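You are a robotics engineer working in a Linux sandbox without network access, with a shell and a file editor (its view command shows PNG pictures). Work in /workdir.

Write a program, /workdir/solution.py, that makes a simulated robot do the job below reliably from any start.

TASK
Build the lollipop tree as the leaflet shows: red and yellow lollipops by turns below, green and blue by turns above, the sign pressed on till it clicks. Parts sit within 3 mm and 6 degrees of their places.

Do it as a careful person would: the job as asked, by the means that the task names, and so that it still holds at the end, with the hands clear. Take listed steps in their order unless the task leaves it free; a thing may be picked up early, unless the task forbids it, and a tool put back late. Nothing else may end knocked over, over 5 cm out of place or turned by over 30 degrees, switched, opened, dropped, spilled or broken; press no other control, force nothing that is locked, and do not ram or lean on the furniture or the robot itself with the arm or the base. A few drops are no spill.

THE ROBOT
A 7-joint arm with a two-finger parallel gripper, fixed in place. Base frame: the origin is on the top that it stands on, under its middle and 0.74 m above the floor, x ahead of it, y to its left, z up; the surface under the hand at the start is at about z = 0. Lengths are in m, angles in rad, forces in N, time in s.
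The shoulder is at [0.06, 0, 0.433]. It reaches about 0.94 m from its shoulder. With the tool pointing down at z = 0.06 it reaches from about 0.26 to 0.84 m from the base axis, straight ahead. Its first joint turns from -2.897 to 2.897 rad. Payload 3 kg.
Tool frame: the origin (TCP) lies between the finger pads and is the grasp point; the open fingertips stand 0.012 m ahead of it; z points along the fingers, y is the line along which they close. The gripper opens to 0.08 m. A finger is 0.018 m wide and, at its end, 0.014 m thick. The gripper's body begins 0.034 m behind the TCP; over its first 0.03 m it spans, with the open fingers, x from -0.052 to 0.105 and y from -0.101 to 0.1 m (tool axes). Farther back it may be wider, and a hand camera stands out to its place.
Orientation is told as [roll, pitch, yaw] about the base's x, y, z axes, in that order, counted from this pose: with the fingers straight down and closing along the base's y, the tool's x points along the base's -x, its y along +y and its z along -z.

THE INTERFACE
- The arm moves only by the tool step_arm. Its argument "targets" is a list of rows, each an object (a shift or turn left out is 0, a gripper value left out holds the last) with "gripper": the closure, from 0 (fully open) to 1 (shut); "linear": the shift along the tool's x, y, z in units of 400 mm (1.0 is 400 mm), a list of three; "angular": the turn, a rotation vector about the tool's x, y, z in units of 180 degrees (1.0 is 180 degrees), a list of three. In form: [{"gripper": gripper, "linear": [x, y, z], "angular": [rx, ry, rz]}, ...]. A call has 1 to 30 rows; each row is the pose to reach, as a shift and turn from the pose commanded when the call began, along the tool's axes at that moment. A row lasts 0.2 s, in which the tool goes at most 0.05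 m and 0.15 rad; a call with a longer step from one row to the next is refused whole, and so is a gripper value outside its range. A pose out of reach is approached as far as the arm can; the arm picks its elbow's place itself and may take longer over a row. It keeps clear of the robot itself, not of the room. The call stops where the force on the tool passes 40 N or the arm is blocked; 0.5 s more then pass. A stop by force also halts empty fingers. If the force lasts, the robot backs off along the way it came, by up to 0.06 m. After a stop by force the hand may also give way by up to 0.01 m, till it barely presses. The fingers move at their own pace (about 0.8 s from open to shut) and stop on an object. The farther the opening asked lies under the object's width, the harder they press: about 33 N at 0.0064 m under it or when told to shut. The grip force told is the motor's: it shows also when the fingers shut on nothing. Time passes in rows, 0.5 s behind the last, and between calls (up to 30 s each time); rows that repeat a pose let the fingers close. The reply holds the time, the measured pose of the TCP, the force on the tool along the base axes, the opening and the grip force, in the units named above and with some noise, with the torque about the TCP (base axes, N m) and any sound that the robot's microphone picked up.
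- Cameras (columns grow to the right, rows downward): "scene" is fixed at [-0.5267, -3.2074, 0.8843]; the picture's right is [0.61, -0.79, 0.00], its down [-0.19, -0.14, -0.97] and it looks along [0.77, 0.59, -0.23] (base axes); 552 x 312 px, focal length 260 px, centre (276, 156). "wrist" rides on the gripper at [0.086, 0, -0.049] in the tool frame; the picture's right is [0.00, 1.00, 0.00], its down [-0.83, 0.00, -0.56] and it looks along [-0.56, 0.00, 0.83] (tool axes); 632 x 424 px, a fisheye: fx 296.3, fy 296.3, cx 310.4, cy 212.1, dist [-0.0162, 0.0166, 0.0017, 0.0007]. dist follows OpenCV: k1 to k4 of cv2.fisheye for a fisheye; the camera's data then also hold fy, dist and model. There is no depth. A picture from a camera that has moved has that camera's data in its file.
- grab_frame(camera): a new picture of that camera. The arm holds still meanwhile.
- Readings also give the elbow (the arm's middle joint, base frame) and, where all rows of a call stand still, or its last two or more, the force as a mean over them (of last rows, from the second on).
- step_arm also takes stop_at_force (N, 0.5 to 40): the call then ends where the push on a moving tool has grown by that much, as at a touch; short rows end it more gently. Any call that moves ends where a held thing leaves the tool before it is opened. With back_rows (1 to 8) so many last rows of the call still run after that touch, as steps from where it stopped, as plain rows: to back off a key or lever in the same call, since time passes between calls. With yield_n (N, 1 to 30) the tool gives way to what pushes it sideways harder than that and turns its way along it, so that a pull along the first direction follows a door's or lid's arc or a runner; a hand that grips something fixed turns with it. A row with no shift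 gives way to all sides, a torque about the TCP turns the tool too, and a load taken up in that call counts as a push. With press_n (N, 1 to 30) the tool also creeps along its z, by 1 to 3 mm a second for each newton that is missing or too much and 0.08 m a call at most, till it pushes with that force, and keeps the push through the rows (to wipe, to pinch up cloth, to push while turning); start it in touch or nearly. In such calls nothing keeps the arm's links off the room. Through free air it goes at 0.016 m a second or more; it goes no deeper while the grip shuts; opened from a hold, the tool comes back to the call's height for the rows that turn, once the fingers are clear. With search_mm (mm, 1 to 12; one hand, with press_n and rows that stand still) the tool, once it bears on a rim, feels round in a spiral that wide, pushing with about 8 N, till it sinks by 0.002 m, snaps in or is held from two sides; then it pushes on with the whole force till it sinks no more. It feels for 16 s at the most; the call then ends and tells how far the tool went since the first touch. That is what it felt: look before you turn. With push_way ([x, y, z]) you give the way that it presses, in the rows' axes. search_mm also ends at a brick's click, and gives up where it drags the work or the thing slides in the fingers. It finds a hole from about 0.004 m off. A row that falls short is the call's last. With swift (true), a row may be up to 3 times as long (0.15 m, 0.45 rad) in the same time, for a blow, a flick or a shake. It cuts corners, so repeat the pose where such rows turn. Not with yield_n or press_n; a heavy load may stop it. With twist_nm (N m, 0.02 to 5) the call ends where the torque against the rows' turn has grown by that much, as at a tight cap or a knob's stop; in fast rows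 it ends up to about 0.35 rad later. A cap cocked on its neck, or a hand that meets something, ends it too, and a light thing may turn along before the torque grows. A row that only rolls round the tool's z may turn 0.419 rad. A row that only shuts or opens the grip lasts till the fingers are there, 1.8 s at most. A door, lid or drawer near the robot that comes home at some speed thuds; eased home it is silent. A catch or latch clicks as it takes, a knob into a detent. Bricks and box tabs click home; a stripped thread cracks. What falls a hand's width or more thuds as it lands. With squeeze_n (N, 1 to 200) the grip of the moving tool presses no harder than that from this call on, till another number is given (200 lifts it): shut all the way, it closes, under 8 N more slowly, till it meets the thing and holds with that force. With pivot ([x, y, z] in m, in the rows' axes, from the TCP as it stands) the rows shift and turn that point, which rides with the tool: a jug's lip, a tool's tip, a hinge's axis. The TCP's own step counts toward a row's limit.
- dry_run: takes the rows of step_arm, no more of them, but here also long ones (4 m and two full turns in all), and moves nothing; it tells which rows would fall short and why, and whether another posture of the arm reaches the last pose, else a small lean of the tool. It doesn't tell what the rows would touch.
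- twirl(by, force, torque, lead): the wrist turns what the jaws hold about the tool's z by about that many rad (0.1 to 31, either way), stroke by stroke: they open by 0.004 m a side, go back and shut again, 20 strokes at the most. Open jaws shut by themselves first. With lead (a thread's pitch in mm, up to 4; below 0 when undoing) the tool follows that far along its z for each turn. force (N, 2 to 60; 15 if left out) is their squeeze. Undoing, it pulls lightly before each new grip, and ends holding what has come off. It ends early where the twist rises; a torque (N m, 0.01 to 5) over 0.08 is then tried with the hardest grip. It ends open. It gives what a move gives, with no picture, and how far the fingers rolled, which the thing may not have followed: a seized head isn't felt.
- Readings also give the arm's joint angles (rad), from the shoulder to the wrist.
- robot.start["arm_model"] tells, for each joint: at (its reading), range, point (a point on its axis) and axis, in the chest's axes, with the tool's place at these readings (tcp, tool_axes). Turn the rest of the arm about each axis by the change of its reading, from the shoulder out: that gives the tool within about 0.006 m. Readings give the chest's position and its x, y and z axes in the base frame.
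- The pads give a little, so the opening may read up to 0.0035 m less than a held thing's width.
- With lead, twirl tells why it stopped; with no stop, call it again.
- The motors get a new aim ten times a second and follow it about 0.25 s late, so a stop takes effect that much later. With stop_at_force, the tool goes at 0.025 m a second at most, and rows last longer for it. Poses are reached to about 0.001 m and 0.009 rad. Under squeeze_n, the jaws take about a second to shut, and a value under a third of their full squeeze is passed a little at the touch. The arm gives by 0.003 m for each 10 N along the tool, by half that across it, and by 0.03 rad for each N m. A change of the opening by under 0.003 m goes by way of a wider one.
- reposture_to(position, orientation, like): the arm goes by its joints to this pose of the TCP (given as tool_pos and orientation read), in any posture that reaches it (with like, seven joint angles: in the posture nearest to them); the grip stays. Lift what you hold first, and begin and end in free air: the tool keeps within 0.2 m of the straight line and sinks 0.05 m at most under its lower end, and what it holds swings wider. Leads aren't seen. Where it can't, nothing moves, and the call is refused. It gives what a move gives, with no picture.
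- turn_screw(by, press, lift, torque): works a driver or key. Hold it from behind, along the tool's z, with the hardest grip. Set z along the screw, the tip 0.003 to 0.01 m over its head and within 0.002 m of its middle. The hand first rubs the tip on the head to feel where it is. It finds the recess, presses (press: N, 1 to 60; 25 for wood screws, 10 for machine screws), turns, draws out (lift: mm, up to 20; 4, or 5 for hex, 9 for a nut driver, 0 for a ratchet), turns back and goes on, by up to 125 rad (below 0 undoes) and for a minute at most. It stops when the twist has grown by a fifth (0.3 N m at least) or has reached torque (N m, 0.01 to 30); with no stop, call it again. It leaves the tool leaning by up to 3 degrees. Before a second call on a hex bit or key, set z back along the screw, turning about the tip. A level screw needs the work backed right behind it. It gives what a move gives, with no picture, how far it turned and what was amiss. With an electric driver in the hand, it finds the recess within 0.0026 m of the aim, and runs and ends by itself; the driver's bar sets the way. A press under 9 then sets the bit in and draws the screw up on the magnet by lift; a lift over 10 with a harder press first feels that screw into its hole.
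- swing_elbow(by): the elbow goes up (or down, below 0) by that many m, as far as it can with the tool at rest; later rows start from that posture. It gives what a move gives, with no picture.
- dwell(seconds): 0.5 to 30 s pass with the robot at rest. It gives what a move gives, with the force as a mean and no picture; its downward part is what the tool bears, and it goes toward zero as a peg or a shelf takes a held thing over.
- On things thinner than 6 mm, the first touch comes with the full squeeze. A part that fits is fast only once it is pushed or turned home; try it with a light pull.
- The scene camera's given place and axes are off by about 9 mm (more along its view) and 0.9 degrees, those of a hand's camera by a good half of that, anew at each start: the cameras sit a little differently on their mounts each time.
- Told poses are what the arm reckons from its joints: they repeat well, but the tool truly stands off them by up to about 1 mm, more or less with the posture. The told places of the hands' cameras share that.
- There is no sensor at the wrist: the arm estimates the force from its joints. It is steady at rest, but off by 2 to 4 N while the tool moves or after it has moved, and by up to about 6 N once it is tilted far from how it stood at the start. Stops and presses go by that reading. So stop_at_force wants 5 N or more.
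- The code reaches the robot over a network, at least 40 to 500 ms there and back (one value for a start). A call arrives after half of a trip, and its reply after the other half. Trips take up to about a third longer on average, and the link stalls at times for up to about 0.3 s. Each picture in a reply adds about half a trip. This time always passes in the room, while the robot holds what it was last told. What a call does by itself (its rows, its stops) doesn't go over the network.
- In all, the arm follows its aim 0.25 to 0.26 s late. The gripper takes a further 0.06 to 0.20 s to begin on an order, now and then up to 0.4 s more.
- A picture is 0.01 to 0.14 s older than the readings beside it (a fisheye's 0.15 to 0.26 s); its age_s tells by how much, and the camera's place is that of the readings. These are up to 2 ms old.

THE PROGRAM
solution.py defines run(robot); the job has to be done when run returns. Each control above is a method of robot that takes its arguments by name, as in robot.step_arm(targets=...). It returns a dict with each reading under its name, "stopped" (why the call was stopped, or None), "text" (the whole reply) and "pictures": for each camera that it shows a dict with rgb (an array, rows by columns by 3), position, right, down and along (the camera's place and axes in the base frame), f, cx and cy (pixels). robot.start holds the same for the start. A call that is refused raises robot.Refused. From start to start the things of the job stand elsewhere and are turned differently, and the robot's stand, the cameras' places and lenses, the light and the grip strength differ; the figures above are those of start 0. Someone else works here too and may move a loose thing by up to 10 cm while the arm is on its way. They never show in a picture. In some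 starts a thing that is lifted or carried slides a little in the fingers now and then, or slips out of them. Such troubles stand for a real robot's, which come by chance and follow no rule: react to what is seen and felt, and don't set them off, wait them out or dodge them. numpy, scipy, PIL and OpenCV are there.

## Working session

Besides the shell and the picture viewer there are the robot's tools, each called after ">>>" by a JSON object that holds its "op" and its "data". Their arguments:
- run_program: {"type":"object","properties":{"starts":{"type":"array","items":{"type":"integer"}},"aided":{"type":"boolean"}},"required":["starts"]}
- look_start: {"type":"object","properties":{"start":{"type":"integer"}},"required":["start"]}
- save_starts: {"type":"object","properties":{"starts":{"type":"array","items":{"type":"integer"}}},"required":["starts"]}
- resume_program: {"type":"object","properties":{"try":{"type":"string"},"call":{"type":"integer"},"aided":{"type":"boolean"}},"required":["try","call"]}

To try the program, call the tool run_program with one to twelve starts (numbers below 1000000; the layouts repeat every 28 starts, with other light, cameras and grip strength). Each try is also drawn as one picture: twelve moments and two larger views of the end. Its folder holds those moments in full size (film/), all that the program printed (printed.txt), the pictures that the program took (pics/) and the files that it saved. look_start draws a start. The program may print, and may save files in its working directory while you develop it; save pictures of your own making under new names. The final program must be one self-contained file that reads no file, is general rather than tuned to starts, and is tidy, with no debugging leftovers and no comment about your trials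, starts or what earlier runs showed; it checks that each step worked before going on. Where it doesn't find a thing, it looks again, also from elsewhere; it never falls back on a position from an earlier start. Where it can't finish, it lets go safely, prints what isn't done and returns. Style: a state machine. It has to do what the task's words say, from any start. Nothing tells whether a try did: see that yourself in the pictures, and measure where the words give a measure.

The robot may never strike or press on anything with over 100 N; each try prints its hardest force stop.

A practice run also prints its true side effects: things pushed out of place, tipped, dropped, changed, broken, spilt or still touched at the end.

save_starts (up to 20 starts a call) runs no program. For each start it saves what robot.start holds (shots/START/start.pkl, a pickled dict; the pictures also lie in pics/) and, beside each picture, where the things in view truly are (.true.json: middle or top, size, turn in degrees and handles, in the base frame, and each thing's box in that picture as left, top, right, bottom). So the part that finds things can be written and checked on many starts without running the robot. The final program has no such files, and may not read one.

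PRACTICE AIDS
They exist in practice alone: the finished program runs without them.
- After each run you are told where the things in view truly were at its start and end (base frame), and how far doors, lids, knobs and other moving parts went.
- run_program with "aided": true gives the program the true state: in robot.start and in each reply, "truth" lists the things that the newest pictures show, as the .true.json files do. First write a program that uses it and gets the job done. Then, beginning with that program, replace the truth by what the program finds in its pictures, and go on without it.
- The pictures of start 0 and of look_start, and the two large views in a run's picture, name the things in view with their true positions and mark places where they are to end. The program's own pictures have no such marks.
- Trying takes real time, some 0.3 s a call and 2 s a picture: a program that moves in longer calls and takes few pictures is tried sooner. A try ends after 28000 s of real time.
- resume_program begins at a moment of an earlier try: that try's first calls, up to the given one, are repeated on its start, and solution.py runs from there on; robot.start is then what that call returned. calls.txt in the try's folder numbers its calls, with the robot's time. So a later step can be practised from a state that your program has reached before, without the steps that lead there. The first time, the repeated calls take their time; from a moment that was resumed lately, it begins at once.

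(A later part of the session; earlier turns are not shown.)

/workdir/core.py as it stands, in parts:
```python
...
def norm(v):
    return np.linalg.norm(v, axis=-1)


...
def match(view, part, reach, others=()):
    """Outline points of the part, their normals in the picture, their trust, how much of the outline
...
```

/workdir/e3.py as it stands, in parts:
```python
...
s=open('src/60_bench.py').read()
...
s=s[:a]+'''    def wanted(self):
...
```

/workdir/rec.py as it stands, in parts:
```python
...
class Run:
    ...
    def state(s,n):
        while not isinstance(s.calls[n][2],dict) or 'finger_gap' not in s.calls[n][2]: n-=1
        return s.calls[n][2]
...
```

```bash
cd /workdir; grep -n "def free_spots" -A32 src/40_find.py; cat src/57_grips.py; cat src/50_arm.py
```

```text
187:def free_spots(chart, obstacles):
188-    """Places on the table with nothing near them, well apart. Those come first that have most bare table about
189-    them, and from which a dropped part would not roll off the table or out of the hand's reach."""
190-    bare = cv2.filter2D(chart.share('table', 0.0), -1, disc_kernel(0, 0.11))
191-    bare = (bare * (chart.depth > 0.07) * (chart.depth < TABLE_DEPTH - 0.2) * (np.abs(chart.side) < 0.4))[::6, ::6]
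192-    places, depth, bare = (layer[bare > 0.55] for layer in (chart.grid[::6, ::6], chart.depth[::6, ::6], bare))
193-    room, reach = obstacles.from_points(places[:, None] + along_axis(0.015, 0.18, 4)).min(1), norm(outwards(places))
194-    leeway = np.min([depth, reach - PICK_REACH[0], PICK_REACH[1] - reach], 0)
195-    spots = []
196-    for k in np.argsort(np.exp(-leeway / 0.07) - np.minimum(room, 0.13) - 0.3 * bare):
197-        apart = 0.06 if len(spots) < BACKDROPS else 0.04
198-        spots += [places[k]] * bool(room[k] > 0.04 and all(norm(places[k] - spot) > apart for spot in spots))
199-    return spots
# ---------------------------------------------------------------- grips

FULL_TURN = np.arange(0, 2 * np.pi, np.pi / 18)
BACK_OFF = Pose(p=(0, 0, -0.035))
LOOSE_TOP = 0.125
ENTRY_GAP = 0.008
TIP_CLEARANCE = 0.0025
ASIDE = 'aside'
EXITS = list(itertools.product((0.0, 0.04, 0.08), (0.0, 1.0)))


class Grip:
    """How a part is taken: where on its axis, how far short of that the tool stays, how wide the
    part is there, how far the fingers open, and the tool's leans (pitch, roll) against that axis,
    of which those nearest to the ideal pitch are best. A part that isn't round names the yaws from
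    which it may be taken; the closing fingers turn it square if it is flat."""

    def __init__(self, height, short, width, opening, pitches, rolls=(0.0,), yaws=FULL_TURN, ideal=0.0, flat=False):
        self.height, self.short, self.width, self.opening = height, short, width, opening
        self.leans, self.yaws, self.ideal, self.flat = list(itertools.product(pitches, rolls)), yaws, ideal, flat

    def cost(self, lean):
        """Leaning and shallow grips are less sure."""
        return (1.5 * (abs(lean[0]) - self.ideal) ** 2 + (0.3 if self.ideal else 4) * lean[1] ** 2
                + (self.short / 0.015) ** 2)

    def tool(self, yaw, lean):
        """The tool's pose in the part's frame."""
        return Pose(tool_axes(yaw, *lean), self.height * UP) @ Pose(p=-self.short * UP)

    def askew(self, yaw):
        """How far the closing fingers turn the part."""
        return wrap(yaw, np.pi) if self.flat else 0.0


def either_way(*angles):
    return sorted({sign * angle for angle in angles for sign in (1, -1)})


STEEP = (0.6, 0.7, 0.8, 0.9, 1.0, 1.1, 1.25, 1.5)
ACROSS = either_way(0.7, 1.0, 1.3, 1.55, 1.85, 2.2)
EDGE_ON = np.array([np.pi / 2, -np.pi / 2])
FACE_ON = np.add.outer([0, np.pi], np.arange(-5, 6) * np.pi / 18).ravel()
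TIER_PITCHES = (0, 0.15, 0.3, -0.2, -0.35)
SIGN_PITCHES = (0, 0.25, 0.45, 0.6, 0.75, 0.9, -0.3)
GRIPS = {LARGE_TIER: [Grip(0.031, 0, 0.026, 0.04, TIER_PITCHES)],
         SMALL_TIER: [Grip(0.028, 0, 0.026, 0.038, TIER_PITCHES)],
         SPACER: [Grip(0.037, 0, 0.0216, 0.036, (0, 0.25, 0.45, 0.6, 0.75, -0.3))],
         SIGN: [Grip(SIGN_MIDDLE, short, 0.008, 0.066, SIGN_PITCHES, yaws=FACE_ON, flat=True)
                for short in (0.006, 0.013)]}
LYING_GRIPS = {SPACER: [Grip(0.028, 0, 0.0216, 0.036, STEEP)],
               SIGN: [Grip(0.011, 0, 0.0186, 0.034, STEEP, yaws=EDGE_ON),
                      Grip(SIGN_MIDDLE, 0.004, 0.008, 0.04, (0.3, 0.45) + STEEP, yaws=(0, np.pi))]}
ASIDE_GRIPS = {SPACER: [Grip(0.022, 0, 0.0216, 0.034, ACROSS, ideal=1.55),
                        Grip(0.022, 0, 0.044, 0.056, (0, np.pi), either_way(np.pi / 2), ideal=1.55)],
               SIGN: [Grip(0.011, 0, 0.0186, 0.032, ACROSS, yaws=EDGE_ON, ideal=1.55),
                      Grip(SIGN_MIDDLE, 0, 0.056, 0.068, either_way(1.2, 1.55, 1.9), either_way(0, 0.3, 0.6, 0.9),
                           EDGE_ON, ideal=1.55),
                      Grip(SIGN_MIDDLE, 0.004, 0.008, 0.04, ACROSS, yaws=(0, np.pi), ideal=1.2)]}
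for lollipop in LOLLIPOPS.values():
    GRIPS[lollipop] = [Grip(0, -0.002, 0.032, 0.041, (-0.38, -0.3, -0.2, 0, 0.2, 0.3, 0.4, 0.5, 0.6, 0.8),
                            either_way(0, 0.15, 0.3))]
    LYING_GRIPS[lollipop] = [Grip(0, 0, 0.032, 0.046, (0.4, 0.5) + STEEP, either_way(0, 0.3))]
    ASIDE_GRIPS[lollipop] = [Grip(0, 0.002, 0.032, 0.043, [0.3, 0.5] + ACROSS, either_way(0, 0.35, 0.7, 1), ideal=1.4),
                             Grip(-0.045, 0, 2 * STICK_RADIUS, 0.015, ACROSS, ideal=1.4),
                             Grip(-0.07, 0, 2 * STICK_RADIUS, 0.015, ACROSS, ideal=1.4),
                             Grip(0, 0.016, 0.031, 0.04, ACROSS, either_way(0.9, 1.2, 1.57), ideal=1.4),
                             Grip(0, 0.0195, 0.028, 0.04, ACROSS, either_way(0.9, 1.2, 1.57), ideal=1.4)]


def takes(part, aim):
    """The ways to take the part, each a grip and a lean, the best ones first. A part that is only
    to be put ASIDE may be taken in more ways than one that is to go onto the tree."""
    grips = GRIPS[part.shape]
    if part.shape in LYING_GRIPS and not (part.stands() and part.shape in SEATS):
        grips = ASIDE_GRIPS[part.shape] if aim is ASIDE else grips if part.stands() else LYING_GRIPS[part.shape]
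    return sorted(((grip, lean) for grip in grips for lean in grip.leans), key=lambda take: take[0].cost(take[1]))


def pick_route(part, grip, yaw, lean, draw=0.0, slant=0.0):
    """The way to a part. Near the table, the fingers stop short by as much as they have to. A part that
    lies may first be drawn along its length, and may be lifted at a slant, along the fingers."""
    grasp = part.pose @ grip.tool(yaw, lean)
    shortfall = max(TIP_CLEARANCE - lowest(grasp, finger_boxes(grip.opening)).min(), 0)
    grasp = grasp @ Pose(p=UP * shortfall / min(grasp.axis[2], -0.5))
    up, out = UP + slant * grasp.axis * FLAT / min(grasp.axis[2], -0.5), outwards(grasp.p)
    first = 0.035 * part.pose.axis if part.stands() else draw * part.pose.axis + 0.004 * UP if draw else 0.035 * up
    off = grasp.shifted(first)
    rise = max(LOOSE_TOP - first[2] - part.bottom(), 0.02)
    hover = off.shifted(rise * up + unit(out) * np.clip(0.27 - norm(out), 0, 0.04))
    cost = 2 * grip.askew(yaw) ** 2 + (shortfall / 0.009) ** 6 + 8 * draw + 0.1 * slant
    cost += np.inf if grasp.axis[2] > -0.5 or shortfall > 0.0108 else 0
    return Route(hover, grasp @ BACK_OFF, grasp, off, (grip, yaw, lean, draw, slant), cost)


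def pick_routes(part, grip, lean):
    steep = (yaw for yaw in grip.yaws if (part.pose @ grip.tool(yaw, lean)).axis[2] < -0.5)
    return [route for yaw in steep if (route := pick_route(part, grip, yaw, lean)).cost < 3]


def snags(part, route, obstacles):
    """Whether the part would catch on something as it is taken away by this route."""
    shifts = np.vstack([np.linspace(a.p, b.p, 10) for a, b in ((route.contact, route.off), (route.off, route.hover))])
    swept = part.beads()[:, None, :3] + shifts - route.contact.p
    return np.min(obstacles.from_points(swept) - part.beads()[:, 3:]) < -0.002


def wriggled(part, route, obstacles):
    """The route with its yaw and lean varied a little, to where the hand has most room."""
    def merit(other):
        return hand_room([other.contact], grip.opening, obstacles)[0] - 0.05 * other.cost

    for step in (0.1, 0.1, 0.05, 0.03):
        grip, yaw, lean = route.choice[:3]
        angles = [yaw, *lean] + step * np.array(list(itertools.product((0, 1, -1), repeat=3)))
        route = max((pick_route(part, grip, yaw, (pitch, roll)) for yaw, pitch, roll in angles), key=merit)
    return route


def pole_route(tree, shape, hold, yaw):
    """The way onto the pole, as far down as the palm allows. The yaw counts from the part below."""
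    goal = tree.seat(shape, tree.guide.pose.yaw + yaw)
    seated = goal @ hold.inverse()
    entry = seated.shifted(UP * (POLE_TOP + ENTRY_GAP - goal.p[2]))
    into_palm = seated.inverse()(goal.p * FLAT + POLE_TOP * UP)[2] + PALM - 0.002 - 0.005 * norm(seated.axis * FLAT)
    end = seated if shape is SIGN else seated.shifted(UP * max(into_palm / seated.axis[2], 0))
    return Route(entry.shifted(0.04 * UP), entry, end, end @ BACK_OFF, yaw, 0.0)


def socket_route(tree, hold, socket, spin):
    """The way into a socket. A tier that hangs askew levels under the push, which sets the depth."""
    goal = tree.lollipop_seat(*socket) @ upright((0, 0, 0), spin)
    seated = goal @ hold.inverse()
    entry = seated.shifted(goal.axis * (SOCKET_DEPTH + ENTRY_GAP))
    end = seated.shifted(goal.axis * (goal.axis @ (tree.lollipop_seat(*socket, level=True).p - goal.p)))
    outward = unit(end.R[:, 0] * FLAT) @ unit(goal.axis * FLAT)
    return Route(entry.shifted(goal.axis * 0.04), entry, end, end @ BACK_OFF, spin, 1 - outward)


def home_route(tree, load, socket, choice):
    return socket_route(tree, load.pose, socket, choice) if socket else pole_route(tree, load.shape, load.pose, choice)


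def home_routes(tree, load, socket):
    """The ways by which a part so held may go to its place."""
    eighths, foot = np.arange(8) * np.pi / 4, tree.stack[0].pose
    turns = {LARGE_TIER: eighths + np.pi / 8 + bearing(foot.p) - foot.yaw, SMALL_TIER: eighths, SIGN: eighths[::2]}
    routes = [home_route(tree, load, socket, choice) for choice in turns.get(load.shape, FULL_TURN)]
    return [route for route in routes if route.cost < 0.95]


def rest_routes(load, spot, most_lean):
    """Ways to set a held part down on the table, turned ever further round: standing if it can stand,
    else as flat as the hand gets it. A route's choice is the part as it then comes to rest."""
    routes, shape, hanging = [], load.shape, TOOL_DOWN @ load.pose.axis
    stands = shape in TIER_PAINTS or shape in SEATS and hanging[2] > 0.8
    height, tilt = (shape.core.mean(0)[2], 0.0) if stands else shape.rest
    level = unit(hanging * FLAT + [-0.05, 0, 0])
    lean = turn_of(turn_onto(hanging, np.sin(tilt) * level + np.cos(tilt) * UP))
    for yaw in FULL_TURN[::2]:
        axes = turn(UP * yaw) @ turn(unit(lean) * min(norm(lean), most_lean)) @ TOOL_DOWN
        held = Part(shape, Pose(axes) @ load.pose)
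        contact = Pose(axes, spot - held.middle() * FLAT + (0.001 - held.bottom()) * UP)
        contact.p[2] += max(TIP_CLEARANCE - lowest(contact, finger_boxes(0.05)).min(), 0)
        rest = upright(spot + height * UP, yaw + bearing(level) + np.pi / 2) @ Pose(turn([tilt, 0, 0]))
        routes.append(Route(contact.shifted(LOOSE_TOP * UP), contact.shifted(0.02 * UP), contact, contact @ BACK_OFF,
                            Part(shape, rest @ Pose(p=-shape.core.mean(0))), 0.0))
    return routes


def retake_route(rest):
    """The way to take up again what has been set down by this route."""
    part = rest.choice
    if part.stands():
        return rest
    return pick_route(part, LYING_GRIPS[part.shape][0], -np.pi / 2, (part.shape.rest[1] - 0.56, 0.0))
# ---------------------------------------------------------------- the arm

ROW_TURN = 0.12
MOST_ROWS = 30
PRESSING = 15.0
LONGEST_HOP = np.array([1.1, 0.9, 1.1, 1.1, 1.5, 1.5, 2.6])


class Arm:
    """Moves the tool, works the gripper and takes pictures. Its load is the part that it holds,
    in the tool's frame."""

    def __init__(self, robot):
        self.robot, self.kinematics = robot, Kinematics(robot.start)
        self.offset, self.heard, self.load, self.seats = np.zeros(3), '', None, []
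        self.note(robot.start)
        self.rig = Rig(self.told.inverse() @ told_pose(robot.start['pictures']['wrist']))

    def note(self, reply):
        self.told = Pose(Rotation.from_euler('xyz', reply['orientation']).as_matrix() @ TOOL_DOWN, reply['tool_pos'])
        self.posture, self.gap = np.array(reply['joint angles']), reply['finger_gap']
        self.stopped, self.force = reply['stopped'], norm(reply['contact_force'])
        self.heard += f" {reply.get('heard') or ''}".rstrip()

    @property
    def pose(self):
        """The tool's pose, in the frame in which the camera measures."""
        return self.told.shifted(self.offset)

    def call(self, control, **arguments):
        try:
            self.note(control(**arguments))
        except self.robot.Refused as refusal:
            self.stopped = str(refusal)
        return not self.stopped

    def near(self, pose):
        distance, angle = self.pose.gap_to(pose)
        return distance < 0.004 and angle < 0.04

    def move(self, *poses, step=0.04, rest=0, **options):
        """Goes along straight lines through the poses; tells whether the last was reached."""
        path = [self.pose]
        for pose in poses:
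            start, (distance, angle) = path[-1], path[-1].gap_to(pose)
            count = max(1, int(np.ceil(max(distance / step, angle / ROW_TURN))))
            path += [start.towards(pose, k / count) for k in range(1, count + 1)]
        path = path[1:] + path[-1:] * rest
        for first in range(0, len(path), MOST_ROWS):
            chunk, back = path[first:first + MOST_ROWS], self.pose.inverse()
            rows = [{'linear': (move.p / 0.4).tolist(), 'angular': (turn_of(move.R) / np.pi).tolist()}
                    for move in (back @ pose for pose in chunk)]
            if not (self.call(self.robot.step_arm, targets=rows, **options) and self.near(chunk[-1])):
                return False
        return True

    def hop(self, start, end, splits=3):
        """Goes by the joints from one posture to another. A hop that is refused is taken in halves."""
        pose = self.kinematics.poses(end)[0]
        orientation = Rotation.from_matrix(pose.R @ TOOL_DOWN.T).as_euler('xyz')
        try:
            self.note(self.robot.reposture_to(position=pose.p.tolist(), orientation=orientation.tolist(),
                                              like=end.tolist()))
        except self.robot.Refused:
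            middle = (start + end) / 2
            return splits > 0 and self.hop(start, middle, splits - 1) and self.hop(middle, end, splits - 1)
        if self.force > PRESSING:
            self.stopped = self.stopped or 'the hand presses on something'
        return not self.stopped

    def travel(self, postures):
        """Goes through the postures, in hops so short that they are taken as planned. From an obstacle it
        goes back by a hop."""
        for first, last in zip(postures, postures[1:]):
            stations = np.linspace(first, last, int(np.ceil(np.max((np.abs(last - first) - 0.005) / LONGEST_HOP))) + 1)
            for start, end in zip(stations, stations[1:]):
                if not self.hop(start, end):
                    if self.stopped and 'held thing' not in self.stopped:
                        self.hop(self.posture, start)
                    return False
        return True

    def set_gap(self, gap):
        """Opens or shuts the fingers; tells whether they got there. An opening may take a second call."""
        for _ in range(3 if gap else 1):
            self.call(self.robot.step_arm, targets=[{'gripper': float(np.clip(1 - gap / FULL_GAP, 0, 1))}])
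            if abs(self.gap - gap) < 0.003:
                return True
        return False

    def heard_click(self):
        """Whether a catch has been heard to take, and not to give way since."""
        return max(self.heard.rfind('snap'), self.heard.rfind('click')) > self.heard.rfind('pop')

    def look(self, learn_seat=False):
        view = View(self.robot.grab_frame(camera='wrist')['pictures']['wrist'], self.rig, self.gap, self.load)
        if learn_seat:
            self.seats.append(self.told.inverse() @ view.told)
            self.rig.seat = Pose(Rotation.from_matrix([seat.R for seat in self.seats]).mean().as_matrix(),
                                 np.mean([seat.p for seat in self.seats], 0))
        self.offset = np.clip(view.tool.p - self.told.p, -0.0015, 0.0015)
        return view
```

```bash
cd /workdir; cat harness.py; cat t_drops.py; cat tmp/v4.py; cat snap.py | head -80; ls runs | tail -40
```

```text
# ================= DEV HARNESS
import pickle as _pk, time as _tm, sys as _sys, traceback as _tb
class _Rec:
    def __init__(s, robot):
        s._r, s.start, s.Refused, s.n, s.clock = robot, robot.start, robot.Refused, 0, 0
        s.f = open('rec.pkl', 'wb'); _pk.dump(('start', {}, robot.start), s.f)
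    def __getattr__(s, name):
        def f(**kw):
            s.n += 1
            try: r = getattr(s._r, name)(**kw)
            except s.Refused as e:
                _pk.dump((name, kw, str(e)), s.f); _log('   REFUSED', name, e); raise
            _pk.dump((name, kw, r), s.f); s.f.flush()
            if r.get('stopped') or r.get('heard'): _log('   call', s.n, name, 'stopped:', (r.get('stopped') or '')[:60], 'heard:', r.get('heard'), r.get('contact_force'))
            s.clock = r.get('clock', getattr(s, 'clock', 0))
            return r
        return f
_LOG = None
def _log(*a):
    print(*a, file=_LOG or _sys.stdout, flush=True)
def _f(p): return np.round(np.array(p) * 1000, 1).tolist()
_print = print
def _instrument(rec):
    g = globals()
    def wrap_state(name):
        fn = getattr(Job, name)
        def w(self, *a, **k):
            t = _tm.time(); n = rec.n
            _log(f'[{n}] t={getattr(rec, "clock", 0):.0f} {name}', self.part.shape.name if self.part else '')
            _pk.dump((n, name, _dumps(self)), _SF); _SF.flush()
            try: r = fn(self, *a, **k)
            except Setback as e: _log('   SETBACK', e, '|', (self.arm.stopped or '')[:70]); raise
            except Exception: _log('   SETBACK CRASH', _tb.format_exc()); raise
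            if name in ('choose', 'carry') and r.__name__ in ('approach', 'align'): _log('   route', self.part.shape.name, _f(self.part.pose.p), _fmt(self.socket), _fmt(self.route.choice), round(self.route.cost, 2), np.round(self.route.posture, 2), f'{_tm.time() - t:.1f}s')
            if name == 'lay_down': _log('   laid', _fmt(self.route.choice), round(self.route.cost, 2), f'{_tm.time() - t:.1f}s')
            if name == 'take_stock': b = self.bench; _log('   loose', [(p.shape.name[:6] + '!' * p.astray, _f(p.pose.p)) for p in b.loose], 'foot', _f(b.tree.stack[0].pose.p), 'err', _f(self.arm.rig.error), 'stack', [round(np.degrees(p.pose.yaw)) for p in b.tree.stack], 'filled', len(b.tree.filled), 'leaflet', len(b.leaflet), 'spots', len(b.spots), f'{_tm.time() - t:.1f}s')
            return r
        w.__name__ = name; setattr(Job, name, w)
    for name in _STATES: 
        if hasattr(Job, name): wrap_state(name)
    bf = g['best_fit']
    def best_fit(shape, poses, views, *a, **k):
        p, s = bf(shape, poses, views, *a, **k)
        if len(views) <= 3:
            d = poses[0].inverse() @ p.pose; held = views[0].told is views[0].rig.seat
            _log(f'   fit@{rec.n} {"held " * held}{shape.name} x{len(poses)} score {s:.2f} shift', _f(p.pose.p - poses[0].p), 'turn', np.round(np.degrees(turn_of(d.R)), 1).tolist())
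        if True:
            _FITS.append((rec.n, shape.name + '*' * (views[0].told is views[0].rig.seat), p.pose.R, p.pose.p, poses[0].R, poses[0].p, s, views[0].rig.error, views[0].rig.gains, views[0].rig.seat.R, views[0].rig.seat.p))
        return p, s
    g['best_fit'] = best_fit
    def after(owner, name, show):
        fn = getattr(owner, name) if owner else g[name]
        def w(*a, **k):
            r = fn(*a, **k); _log('   ' + name, show(r, *a)); return r
        setattr(owner, name, w) if owner else g.__setitem__(name, w)
    after(None, 'has_moved', lambda r, *a: r)
    after(None, 'gauged', lambda r, load, *a: r and _f(r.pose(r.shape.box[0, 0] * UP) - load.pose(r.shape.box[0, 0] * UP)))
    after(None, 'along_streak', lambda r, *a: round(float(r[1]), 2))
    after(Job, 'push', lambda r, *a: round(r * 1000, 1))
    after(Tree, 'twist', lambda r, *a: round(np.degrees(r), 1))
    after(Bench, 'travel', lambda r, *a: r and [round(float(p.p[2]), 2) for p in a[0].kinematics.poses(np.array(r))])
    sp = g['support']
    def support(part, *a, **k):
        r = sp(part, *a, **k)
        if part.shape is POLE_END: _log('   pole', r)
        return r
    g['support'] = support
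def _fmt(c):
    if isinstance(c, tuple): return '(' + ' '.join(_fmt(x) for x in c) + ')'
    if isinstance(c, Part): return str(_f(c.middle())) + str(np.round(c.pose.axis, 2))
    return c if isinstance(c, str) else c.name if isinstance(c, Shape) else '' if c is None or isinstance(c, Grip) else str(round(float(c), 2))
_FITS = []; _SNAP = {}; _SF = None
import io as _io
_SH = {s.name: s for s in [FOOT, LARGE_TIER, SMALL_TIER, SPACER, SIGN, BLOCK, BOARD, LEAFLET, *LOLLIPOPS.values()]}
_GR = {g: ('grip', t, s.name, i) for t in list(globals()) if t.endswith('GRIPS') for s, gs in globals()[t].items() for i, g in enumerate(gs)}
def _dumps(job):
    f = _io.BytesIO(); p = _pk.Pickler(f)
    def pid(o):
        if isinstance(o, Shape): return ('shape', o.name)
        if isinstance(o, Grip): return _GR[o]
        if isinstance(o, _Rec): return ('robot',)
        if isinstance(o, View) and o is not job.load_view: return ('none',)
        if job.load_view is not None and (o is job.load_view.light): return ('none',)
        if job.load_view is not None and (o is job.load_view.masks): return ('dict',)
        if job.load_view is not None and (o is job.load_view.rgb): return ('rgb', o.astype(np.uint8).tobytes(), o.shape)
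        if isinstance(o, type) and o.__name__ in globals() and globals()[o.__name__] is o: return ('class', o.__name__)
        if o is job: return ('job',)
    p.persistent_id = pid; p.dump(job.__dict__); return f.getvalue()
def _loads(b, rec):
    job = Job.__new__(Job); u = _pk.Unpickler(_io.BytesIO(b))
    u.persistent_load = lambda k: {'shape': lambda: _SH[k[1]], 'robot': lambda: rec, 'grip': lambda: globals()[k[1]][_SH[k[2]]][k[3]] if len(k) > 2 else None, 'none': lambda: None, 'dict': dict, 'rgb': lambda: np.frombuffer(k[1], np.uint8).reshape(k[2]), 'class': lambda: globals()[k[1]], 'job': lambda: job}[k[0]]()
    job.__dict__.update(u.load()); b = job.bench; job.__dict__.setdefault('built', 0)
    if not hasattr(b, 'walls'): b.leaflet = []; b.walls = [Slab(b.table @ Pose(p=(TABLE_DEPTH + 2, 0, 0)), (2, 2, 2))]
    return job
def _snaps(run):
    out = []
    with open(f'/workdir/runs/{run}/states.pkl', 'rb') as f:
        while True:
            try: out.append(_pk.load(f))
            except Exception: return out
def _resume(rec, run, n, name=None):
    n, name, b = [s for s in _snaps(run) if s[0] == n and name in (None, s[1])][0]
    job = _loads(b, rec); rec.n = n
    _pk.dump(('resumed', {}, (run, n)), rec.f)
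    if 'experiment' in globals(): return experiment(job)
    job.run(getattr(job, name))
_STATES = 'seek_foot survey search take_stock choose approach grasp replan gauge carry lay_down align thread press_on plant release check recover finish'.split()
_run = run
def run(robot):
    global _LOG, _SF
    _SF = open('states.pkl', 'wb')
    _LOG = open('log.txt', 'w')
    rec = _Rec(robot); _instrument(rec); t = _tm.time()
    try: _resume(rec, *_RESUME) if '_RESUME' in globals() else _run(rec)
    except Exception: _log(_tb.format_exc()); print(_tb.format_exc()[-600:])
    _pk.dump(_FITS, open('fits.pkl', 'wb'))
    print('calls', rec.n, 'clock', rec.clock, 'real', round(_tm.time() - t), 'MB', __import__('resource').getrusage(0).ru_maxrss >> 10)
from snap import *
import re
for d in sorted(sum([glob.glob(f'runs/{p}_start*') for p in sys.argv[1:]],[])):
    try: L=open(d+'/log.txt').read().split('\n')
    except Exception: continue
    if not any('thud' in l or 'left the tool' in l or 'not lifted' in l for l in L): continue
    R=Run(d[5:]); S=snaps(R); prev=None
    for i,s in enumerate(S[:-1]):
        if s[1]!='recover': continue
        j=job_of(s[2]); k=job_of(S[i+1][2])
        if not(j.arm.load and not k.arm.load): continue
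        n=s[0]; m=n
        while R.state(m)['finger_gap']<j.grip.width/2 and m>n-12: m-=1
        e=m+1
        while R.state(e)['finger_gap']>=j.grip.width/2 and e<n: e+=1
        a,b=np.array(R.state(m)['tool_pos']),np.array(R.state(e)['tool_pos']); old=[p.middle() for p in j.bench.loose]; where=None
        for t in S[i+1:]:
            if t[1] in('choose','search'):
                c=[p for p in job_of(t[2]).bench.loose if p.shape is j.arm.load.shape and all(norm(p.middle()-o)>0.025 for o in old)]
                if c: where=c[0].middle(); break
            if t[1]=='grasp' and sum(x[1]=='grasp' for x in S[i:S.index(t)])>3: break
        tab=j.bench.table.inverse(); f=lambda p:np.round(p*100).astype(int).tolist()
        print(d[5:].replace('_start','s'),n,S[i-1][1],j.arm.load.shape.name[:6],R.calls[e][0][:4],f(a),f(b),'->',where is not None and (f(where),'moved',int(100*norm((where-b)*FLAT)),'reach',int(100*norm(outwards(where))),'depth',int(100*tab(where)[0])),flush=True)
import sys,time; sys.path.insert(0,'/workdir')
from snap import *
R=Run(sys.argv[1])
for n in range(int(sys.argv[2]),int(sys.argv[3])):
    c=R.calls[n]; r=c[2]; print(n,c[0],len(c[1].get('targets',[])),c[1].get('stop_at_force'),r if isinstance(r,str) else (r.get('clock'),r.get('tool_pos'),r.get('orientation'),r.get('finger_gap'),r.get('joint angles'),(r.get('stopped') or '')[:200]))
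from rec import *
import io,core
SHX=dict(SH,block=BLOCK,leaflet=LEAFLET); SHX["peg board"]=BOARD
def snaps(R):
    out=[]
    with open((R.dir if hasattr(R,'dir') else 'runs/'+R.replace('s','_start'))+'/states.pkl','rb') as f:
        while True:
            try: out.append(pickle.load(f))
            except Exception: return out
def grip_of(k):
    if len(k)==2: return (sum([*GRIPS.values(),*LYING_GRIPS.values(),*ASIDE_GRIPS.values()],[])*3)[k[1]]
    return getattr(core,k[1])[SHX[k[2]]][k[3]]
def job_of(b):
    job=Job.__new__(Job); u=pickle.Unpickler(io.BytesIO(b))
    u.persistent_load=lambda k:{'shape':lambda:SHX[k[1]],'robot':lambda:None,'grip':lambda:grip_of(k),'none':lambda:None,'dict':dict,'rgb':lambda:np.frombuffer(k[1],np.uint8).reshape(k[2]),'class':lambda:getattr(core,k[1]),'job':lambda:job}[k[0]]()
    job.__dict__.update(u.load()); b=job.bench
    if not hasattr(b,'walls'): b.leaflet=[]; b.walls=[Slab(b.table @ Pose(p=(TABLE_DEPTH + 2, 0, 0)), (2, 2, 2))] if b.table else []
    return job
def job_at(R,n,name=None): return job_of([s for s in snaps(R) if s[0]==n and name in (None,s[1])][0][2])
029_start67
029_start68
029_start75
029_start80
029_start82
030_start100
030_start101
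030_start106
030_start110
030_start111
030_start87
030_start88
030_start91
030_start92
030_start96
030_start97
030_start98
031_start112
031_start113
031_start121
031_start127
031_start130
031_start131
031_start132
031_start133
031_start135
031_start136
031_start137
032_start142
032_start143
032_start144
032_start145
032_start146
032_start147
032_start148
032_start150
032_start151
032_start152
032_start153
032_start166
```

```bash
cd /workdir; cat > t_hold.py <<'EOF'
# per-hold history: gap after grasp, gap changes, gauged slides, outcome
from snap import *
import re
rows=[]
for d in sorted(sum([glob.glob(f'runs/{p}_start*') for p in sys.argv[1:]],[])):
    try: L=open(d+'/log.txt').read().split('\n'); R=Run(d[5:])
    except Exception as e: continue
    ev=[]
    for l in L:
        m=re.match(r'\[(\d+)\] t=\S+ (\w+) ?(.*)',l)
        if m: ev.append([int(m[1]),m[2],m[3],[]])
        elif ev: ev[-1][3].append(l.strip())
    for i,e in enumerate(ev):
        if e[1]!='grasp': continue
        j=i+1
        while j<len(ev) and ev[j][1] not in('release','grasp','choose','finish'): j+=1
        if j>=len(ev): continue
        seq=ev[i:j]; n0=e[0]+1; n1=ev[j][0]
        gaps=[R.state(n)['finger_gap'] for n in range(n0,n1+1)]
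        g0=gaps[0]; out='ok'; k=len(gaps)
        for q,g in enumerate(gaps):
            if g<g0/2: out='SLIP'; k=q; break
            if g>g0+0.005: out='laid'; k=q; break
        held=np.array(gaps[:k])
        slides=[x for s in seq for x in s[3] if x.startswith('gauged') and 'None' not in x]
        sl=[round(float(norm(eval(x[7:])))) for x in slides]
        moved=sum('slid in' in x for s in seq for x in s[3])
        z=R.state(n0+k)['tool_pos'][2] if out=='SLIP' else 0
        rows.append((d[5:],e[0],e[2],g0,out,k,held,sl,moved,z))
pickle.dump(rows,open('tmp/holds.pkl','wb'))
print(len(rows))
for r in rows:
    if r[4]=='SLIP' or (len(r[6]) and r[3]-r[6].min()>0.0007) or r[8] or (r[7] and max(r[7])>6):
        h=r[6]
        print(r[0].replace('_start','s'),r[1],r[2][:6],'g0',round(r[3]*1000,1),r[4],'k',r[5],'drop',round((r[3]-h.min())*1000,1),'at',int(np.argmax(r[3]-h>0.0007)),'gauge',r[7],'slid',r[8],'z',round(r[9],2))
EOF
time python3 t_hold.py 029 030 031 032
```

```text
723
029s58 269 red lo g0 31.2 ok k 20 drop 0.2 at 0 gauge [13, 2] slid 0 z 0
029s58 303 red lo g0 31.2 ok k 21 drop 0.0 at 0 gauge [25, 1] slid 0 z 0
029s62 316 yellow g0 30.9 ok k 29 drop 0.0 at 0 gauge [36, 1] slid 0 z 0
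029s66 309 red lo g0 31.4 ok k 40 drop 0.7 at 0 gauge [1, 24, 3, 3] slid 1 z 0
029s66 464 blue l g0 30.7 ok k 39 drop 0.0 at 0 gauge [4, 1, 34, 5, 4] slid 0 z 0
029s67 507 blue l g0 30.2 ok k 25 drop 0.3 at 0 gauge [50, 3, 1] slid 0 z 0
029s68 44 large  g0 25.2 laid k 145 drop 1.5 at 20 gauge [1] slid 1 z 0
029s68 312 spacer g0 20.0 ok k 24 drop 0.4 at 0 gauge [14, 12, 15] slid 0 z 0
029s68 349 small  g0 25.5 SLIP k 4 drop 0.0 at 0 gauge [0] slid 0 z 0.24
029s68 442 red lo g0 30.4 SLIP k 27 drop 0.6 at 0 gauge [1, 7] slid 1 z 0.19
029s68 517 red lo g0 30.7 SLIP k 2 drop 0.0 at 0 gauge [] slid 0 z 0.15
029s68 753 yellow g0 31.2 ok k 45 drop 0.7 at 0 gauge [2, 3, 27, 3] slid 1 z 0
029s68 868 red lo g0 30.1 ok k 26 drop 0.0 at 0 gauge [17, 0] slid 0 z 0
029s68 1162 blue l g0 30.9 ok k 24 drop 1.6 at 1 gauge [28, 29] slid 0 z 0
029s75 381 yellow g0 31.2 ok k 31 drop 0.0 at 0 gauge [61, 3, 4] slid 0 z 0
029s80 382 red lo g0 30.2 ok k 27 drop 0.1 at 0 gauge [64, 1] slid 0 z 0
029s82 127 sign g0 7.6 SLIP k 2 drop 0.0 at 0 gauge [] slid 0 z 0.18
030s100 128 sign g0 7.5 ok k 17 drop 0.0 at 0 gauge [17, 17] slid 0 z 0
030s100 192 red lo g0 31.1 ok k 21 drop 0.0 at 0 gauge [10, 2] slid 0 z 0
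030s101 122 sign g0 7.7 ok k 18 drop 0.0 at 0 gauge [16, 16] slid 0 z 0
030s101 153 red lo g0 31.5 SLIP k 2 drop 0.0 at 0 gauge [] slid 0 z 0.21
030s101 453 blue l g0 31.1 laid k 9 drop 1.0 at 8 gauge [] slid 0 z 0
030s101 597 red lo g0 31.1 SLIP k 5 drop 0.0 at 0 gauge [1] slid 0 z 0.18
030s101 640 red lo g0 30.4 laid k 18 drop 0.0 at 0 gauge [70, 71] slid 0 z 0
030s101 735 yellow g0 30.8 SLIP k 1 drop 0.0 at 0 gauge [] slid 0 z 0.05
030s101 783 yellow g0 31.1 SLIP k 19 drop 0.0 at 0 gauge [1, 6] slid 1 z 0.19
030s110 288 yellow g0 30.6 ok k 23 drop 0.2 at 0 gauge [21, 2] slid 0 z 0
030s111 168 sign g0 7.7 ok k 16 drop 0.4 at 0 gauge [20, 20] slid 0 z 0
030s111 470 blue l g0 30.4 ok k 18 drop 0.0 at 0 gauge [63, 1] slid 0 z 0
030s87 185 yellow g0 30.4 ok k 24 drop 0.0 at 0 gauge [33, 2] slid 0 z 0
030s87 641 blue l g0 31.6 ok k 22 drop 0.0 at 0 gauge [51, 2] slid 0 z 0
030s88 253 yellow g0 31.2 ok k 21 drop 0.0 at 0 gauge [44, 1] slid 0 z 0
030s88 319 yellow g0 31.2 ok k 21 drop 0.0 at 0 gauge [45, 0, 2] slid 0 z 0
030s88 426 blue l g0 31.6 ok k 30 drop 0.0 at 0 gauge [53, 51, 2] slid 0 z 0
030s91 187 yellow g0 31.3 SLIP k 33 drop 1.6 at 5 gauge [1, 7] slid 1 z 0.19
030s91 388 red lo g0 31.1 ok k 46 drop 1.1 at 29 gauge [2, 2, 2] slid 0 z 0
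030s91 480 red lo g0 31.3 SLIP k 1 drop 0.0 at 0 gauge [] slid 0 z 0.12
030s91 527 red lo g0 30.8 ok k 19 drop 0.8 at 10 gauge [3, 4] slid 0 z 0
030s91 561 red lo g0 31.1 ok k 19 drop 0.9 at 8 gauge [2] slid 0 z 0
030s91 666 blue l g0 31.3 ok k 38 drop 1.3 at 2 gauge [2, 1, 2] slid 0 z 0
030s92 180 red lo g0 30.6 SLIP k 2 drop 0.0 at 0 gauge [] slid 0 z 0.21
030s92 266 red lo g0 31.5 ok k 21 drop 0.0 at 0 gauge [38, 1] slid 0 z 0
030s92 300 yellow g0 30.6 SLIP k 4 drop 0.2 at 0 gauge [] slid 0 z 0.19
030s96 102 small  g0 25.6 SLIP k 2 drop 2.3 at 1 gauge [] slid 0 z 0.15
030s96 239 yellow g0 31.4 ok k 125 drop 1.5 at 26 gauge [0, 0, 0, 9, 9, 6, 6] slid 1 z 0
030s96 378 red lo g0 30.8 SLIP k 11 drop 0.6 at 0 gauge [11, 10] slid 0 z 0.27
030s96 437 red lo g0 30.9 laid k 9 drop 0.8 at 5 gauge [] slid 0 z 0
030s96 587 red lo g0 30.8 ok k 47 drop 0.6 at 0 gauge [2, 5, 9, 9] slid 0 z 0
030s97 299 yellow g0 31.1 ok k 35 drop 1.3 at 4 gauge [0, 3, 4] slid 1 z 0
030s97 349 yellow g0 30.1 ok k 25 drop 0.0 at 0 gauge [46, 1] slid 0 z 0
030s97 456 yellow g0 30.7 ok k 27 drop 0.7 at 16 gauge [30, 2, 3] slid 0 z 0
030s97 560 green  g0 30.1 SLIP k 1 drop 0.0 at 0 gauge [] slid 0 z 0.12
030s97 673 blue l g0 31.1 SLIP k 12 drop 0.0 at 0 gauge [4, 3] slid 0 z 0.25
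030s97 731 blue l g0 31.1 SLIP k 4 drop 0.0 at 0 gauge [0] slid 0 z 0.21
030s98 150 yellow g0 30.0 ok k 20 drop 0.5 at 0 gauge [10, 9] slid 0 z 0
030s98 212 red lo g0 30.4 ok k 41 drop 0.2 at 0 gauge [0, 1, 48, 1] slid 0 z 0
030s98 266 yellow g0 30.9 ok k 19 drop 0.2 at 0 gauge [51, 1] slid 0 z 0
030s98 362 yellow g0 30.6 ok k 23 drop 0.1 at 0 gauge [8, 3, 2] slid 0 z 0
031s112 263 red lo g0 30.8 ok k 42 drop 0.9 at 4 gauge [2, 4, 4, 3] slid 1 z 0
031s112 471 blue l g0 30.8 ok k 23 drop 0.0 at 0 gauge [52, 0] slid 0 z 0
031s112 506 green  g0 30.8 ok k 22 drop 0.4 at 0 gauge [14, 2] slid 0 z 0
031s113 240 red lo g0 31.1 ok k 19 drop 0.0 at 0 gauge [32, 1] slid 0 z 0
031s113 302 red lo g0 30.3 ok k 83 drop 0.1 at 0 gauge [2, 23, 60, 61, 3, 60, 63, 24, 63] slid 0 z 0
031s113 398 yellow g0 30.8 ok k 32 drop 0.1 at 0 gauge [61, 56, 1] slid 0 z 0
031s113 443 red lo g0 31.2 ok k 54 drop 0.1 at 0 gauge [34, 3, 5, 1] slid 0 z 0
031s113 543 blue l g0 30.3 laid k 192 drop 0.3 at 0 gauge [50, 50, 50, 0, 1, 49, 1, 1, 1, 49, 17, 1] slid 0 z 0
031s127 132 sign g0 7.5 ok k 19 drop 0.0 at 0 gauge [12, 12] slid 0 z 0
031s127 252 yellow g0 30.4 SLIP k 1 drop 0.0 at 0 gauge [] slid 0 z 0.12
031s127 383 red lo g0 31.0 ok k 23 drop 0.8 at 21 gauge [1] slid 0 z 0
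031s127 419 yellow g0 30.2 ok k 29 drop 0.0 at 0 gauge [64, 2] slid 0 z 0
031s127 488 blue l g0 31.3 ok k 28 drop 0.0 at 0 gauge [53, 4, 4] slid 0 z 0
031s127 529 green  g0 31.0 ok k 20 drop 0.8 at 2 gauge [3] slid 0 z 0
031s130 186 red lo g0 31.4 ok k 25 drop 0.4 at 0 gauge [10, 1] slid 0 z 0
031s130 350 yellow g0 30.4 ok k 45 drop 0.3 at 0 gauge [3, 4, 28, 16, 0] slid 0 z 0
031s130 408 red lo g0 30.7 ok k 28 drop 0.0 at 0 gauge [7, 2] slid 0 z 0
031s131 428 green  g0 30.7 ok k 20 drop 0.1 at 0 gauge [17, 1] slid 0 z 0
031s131 461 blue l g0 30.2 ok k 43 drop 0.0 at 0 gauge [49, 50, 50, 1] slid 0 z 0
031s132 230 yellow g0 30.2 ok k 31 drop 0.1 at 0 gauge [22, 1] slid 0 z 0
031s132 400 yellow g0 30.9 ok k 39 drop 0.1 at 0 gauge [2, 43, 3, 2] slid 0 z 0
031s132 619 blue l g0 31.1 ok k 33 drop 0.0 at 0 gauge [42, 63, 2] slid 0 z 0
031s133 229 red lo g0 30.9 ok k 31 drop 0.0 at 0 gauge [1, 46, 0] slid 0 z 0
031s133 299 yellow g0 30.9 ok k 26 drop 0.0 at 0 gauge [37, 1] slid 0 z 0
031s133 438 blue l g0 31.3 ok k 17 drop 0.0 at 0 gauge [52, 1] slid 0 z 0
031s133 528 blue l g0 30.9 SLIP k 8 drop 0.0 at 0 gauge [] slid 0 z 0.27
031s133 638 blue l g0 30.9 ok k 80 drop 0.6 at 0 gauge [1, 47, 2, 3, 64, 3] slid 0 z 0
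031s135 43 large  g0 24.6 ok k 13 drop 0.9 at 11 gauge [1] slid 0 z 0
031s135 70 spacer g0 21.3 SLIP k 2 drop 0.0 at 0 gauge [] slid 0 z 0.15
031s135 303 yellow g0 30.9 ok k 58 drop 0.0 at 0 gauge [3, 3, 4, 0, 59, 3, 3] slid 0 z 0
031s135 403 red lo g0 30.9 ok k 150 drop 1.2 at 5 gauge [2, 7, 18, 8, 8, 14, 14, 21, 22, 26, 20, 24, 26, 26] slid 1 z 0
031s135 664 blue l g0 30.0 SLIP k 5 drop 0.0 at 0 gauge [3] slid 0 z 0.19
031s135 794 blue l g0 30.9 ok k 41 drop 0.6 at 0 gauge [0, 5, 4] slid 1 z 0
031s136 69 spacer g0 21.3 ok k 18 drop 0.5 at 0 gauge [9, 7] slid 0 z 0
031s136 408 green  g0 30.4 ok k 37 drop 1.0 at 1 gauge [14, 14, 5, 5] slid 1 z 0
031s137 443 blue l g0 31.3 ok k 19 drop 0.0 at 0 gauge [53, 1] slid 0 z 0
032s142 291 red lo g0 31.5 ok k 21 drop 0.0 at 0 gauge [16, 1] slid 0 z 0
032s143 151 yellow g0 31.2 ok k 21 drop 0.0 at 0 gauge [18, 1] slid 0 z 0
032s143 486 red lo g0 30.7 ok k 29 drop 0.5 at 0 gauge [8, 9, 9] slid 0 z 0
032s143 617 blue l g0 31.2 ok k 25 drop 0.0 at 0 gauge [16, 2] slid 0 z 0
032s144 370 red lo g0 31.3 ok k 55 drop 0.0 at 0 gauge [1, 2, 31, 2] slid 0 z 0
032s144 439 yellow g0 31.3 SLIP k 42 drop 0.0 at 0 gauge [1, 45, 3] slid 0 z 0.39
032s145 162 yellow g0 30.3 SLIP k 2 drop 0.0 at 0 gauge [] slid 0 z 0.21
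032s145 354 yellow g0 30.9 ok k 69 drop 0.6 at 0 gauge [1, 8, 5, 5, 5, 5] slid 1 z 0
032s145 619 blue l g0 30.9 SLIP k 2 drop 0.0 at 0 gauge [] slid 0 z 0.14
032s146 159 red lo g0 30.7 ok k 65 drop 1.0 at 4 gauge [0, 1, 1, 3, 3] slid 2 z 0
032s146 237 yellow g0 30.9 ok k 38 drop 1.1 at 4 gauge [0, 5, 6] slid 1 z 0
032s146 364 yellow g0 30.7 ok k 50 drop 1.0 at 16 gauge [19, 0, 5, 10, 10] slid 1 z 0
032s146 616 green  g0 31.4 ok k 19 drop 0.0 at 0 gauge [22, 1] slid 0 z 0
032s146 648 green  g0 30.9 SLIP k 4 drop 1.6 at 1 gauge [20] slid 0 z 0.26
032s151 100 small  g0 25.7 SLIP k 1 drop 0.0 at 0 gauge [] slid 0 z 0.06
032s151 148 small  g0 25.7 ok k 19 drop 0.0 at 0 gauge [1, 1] slid 1 z 0
032s151 241 red lo g0 31.2 ok k 38 drop 0.8 at 11 gauge [2, 2, 1] slid 1 z 0
032s151 353 yellow g0 31.6 ok k 23 drop 1.2 at 1 gauge [11, 11] slid 0 z 0
032s151 514 blue l g0 30.8 ok k 20 drop 1.2 at 1 gauge [14, 14] slid 0 z 0
032s151 546 green  g0 31.2 ok k 36 drop 0.8 at 4 gauge [3, 3] slid 0 z 0
real	0m2.961s
user	0m1.276s
sys	0m1.731s
```

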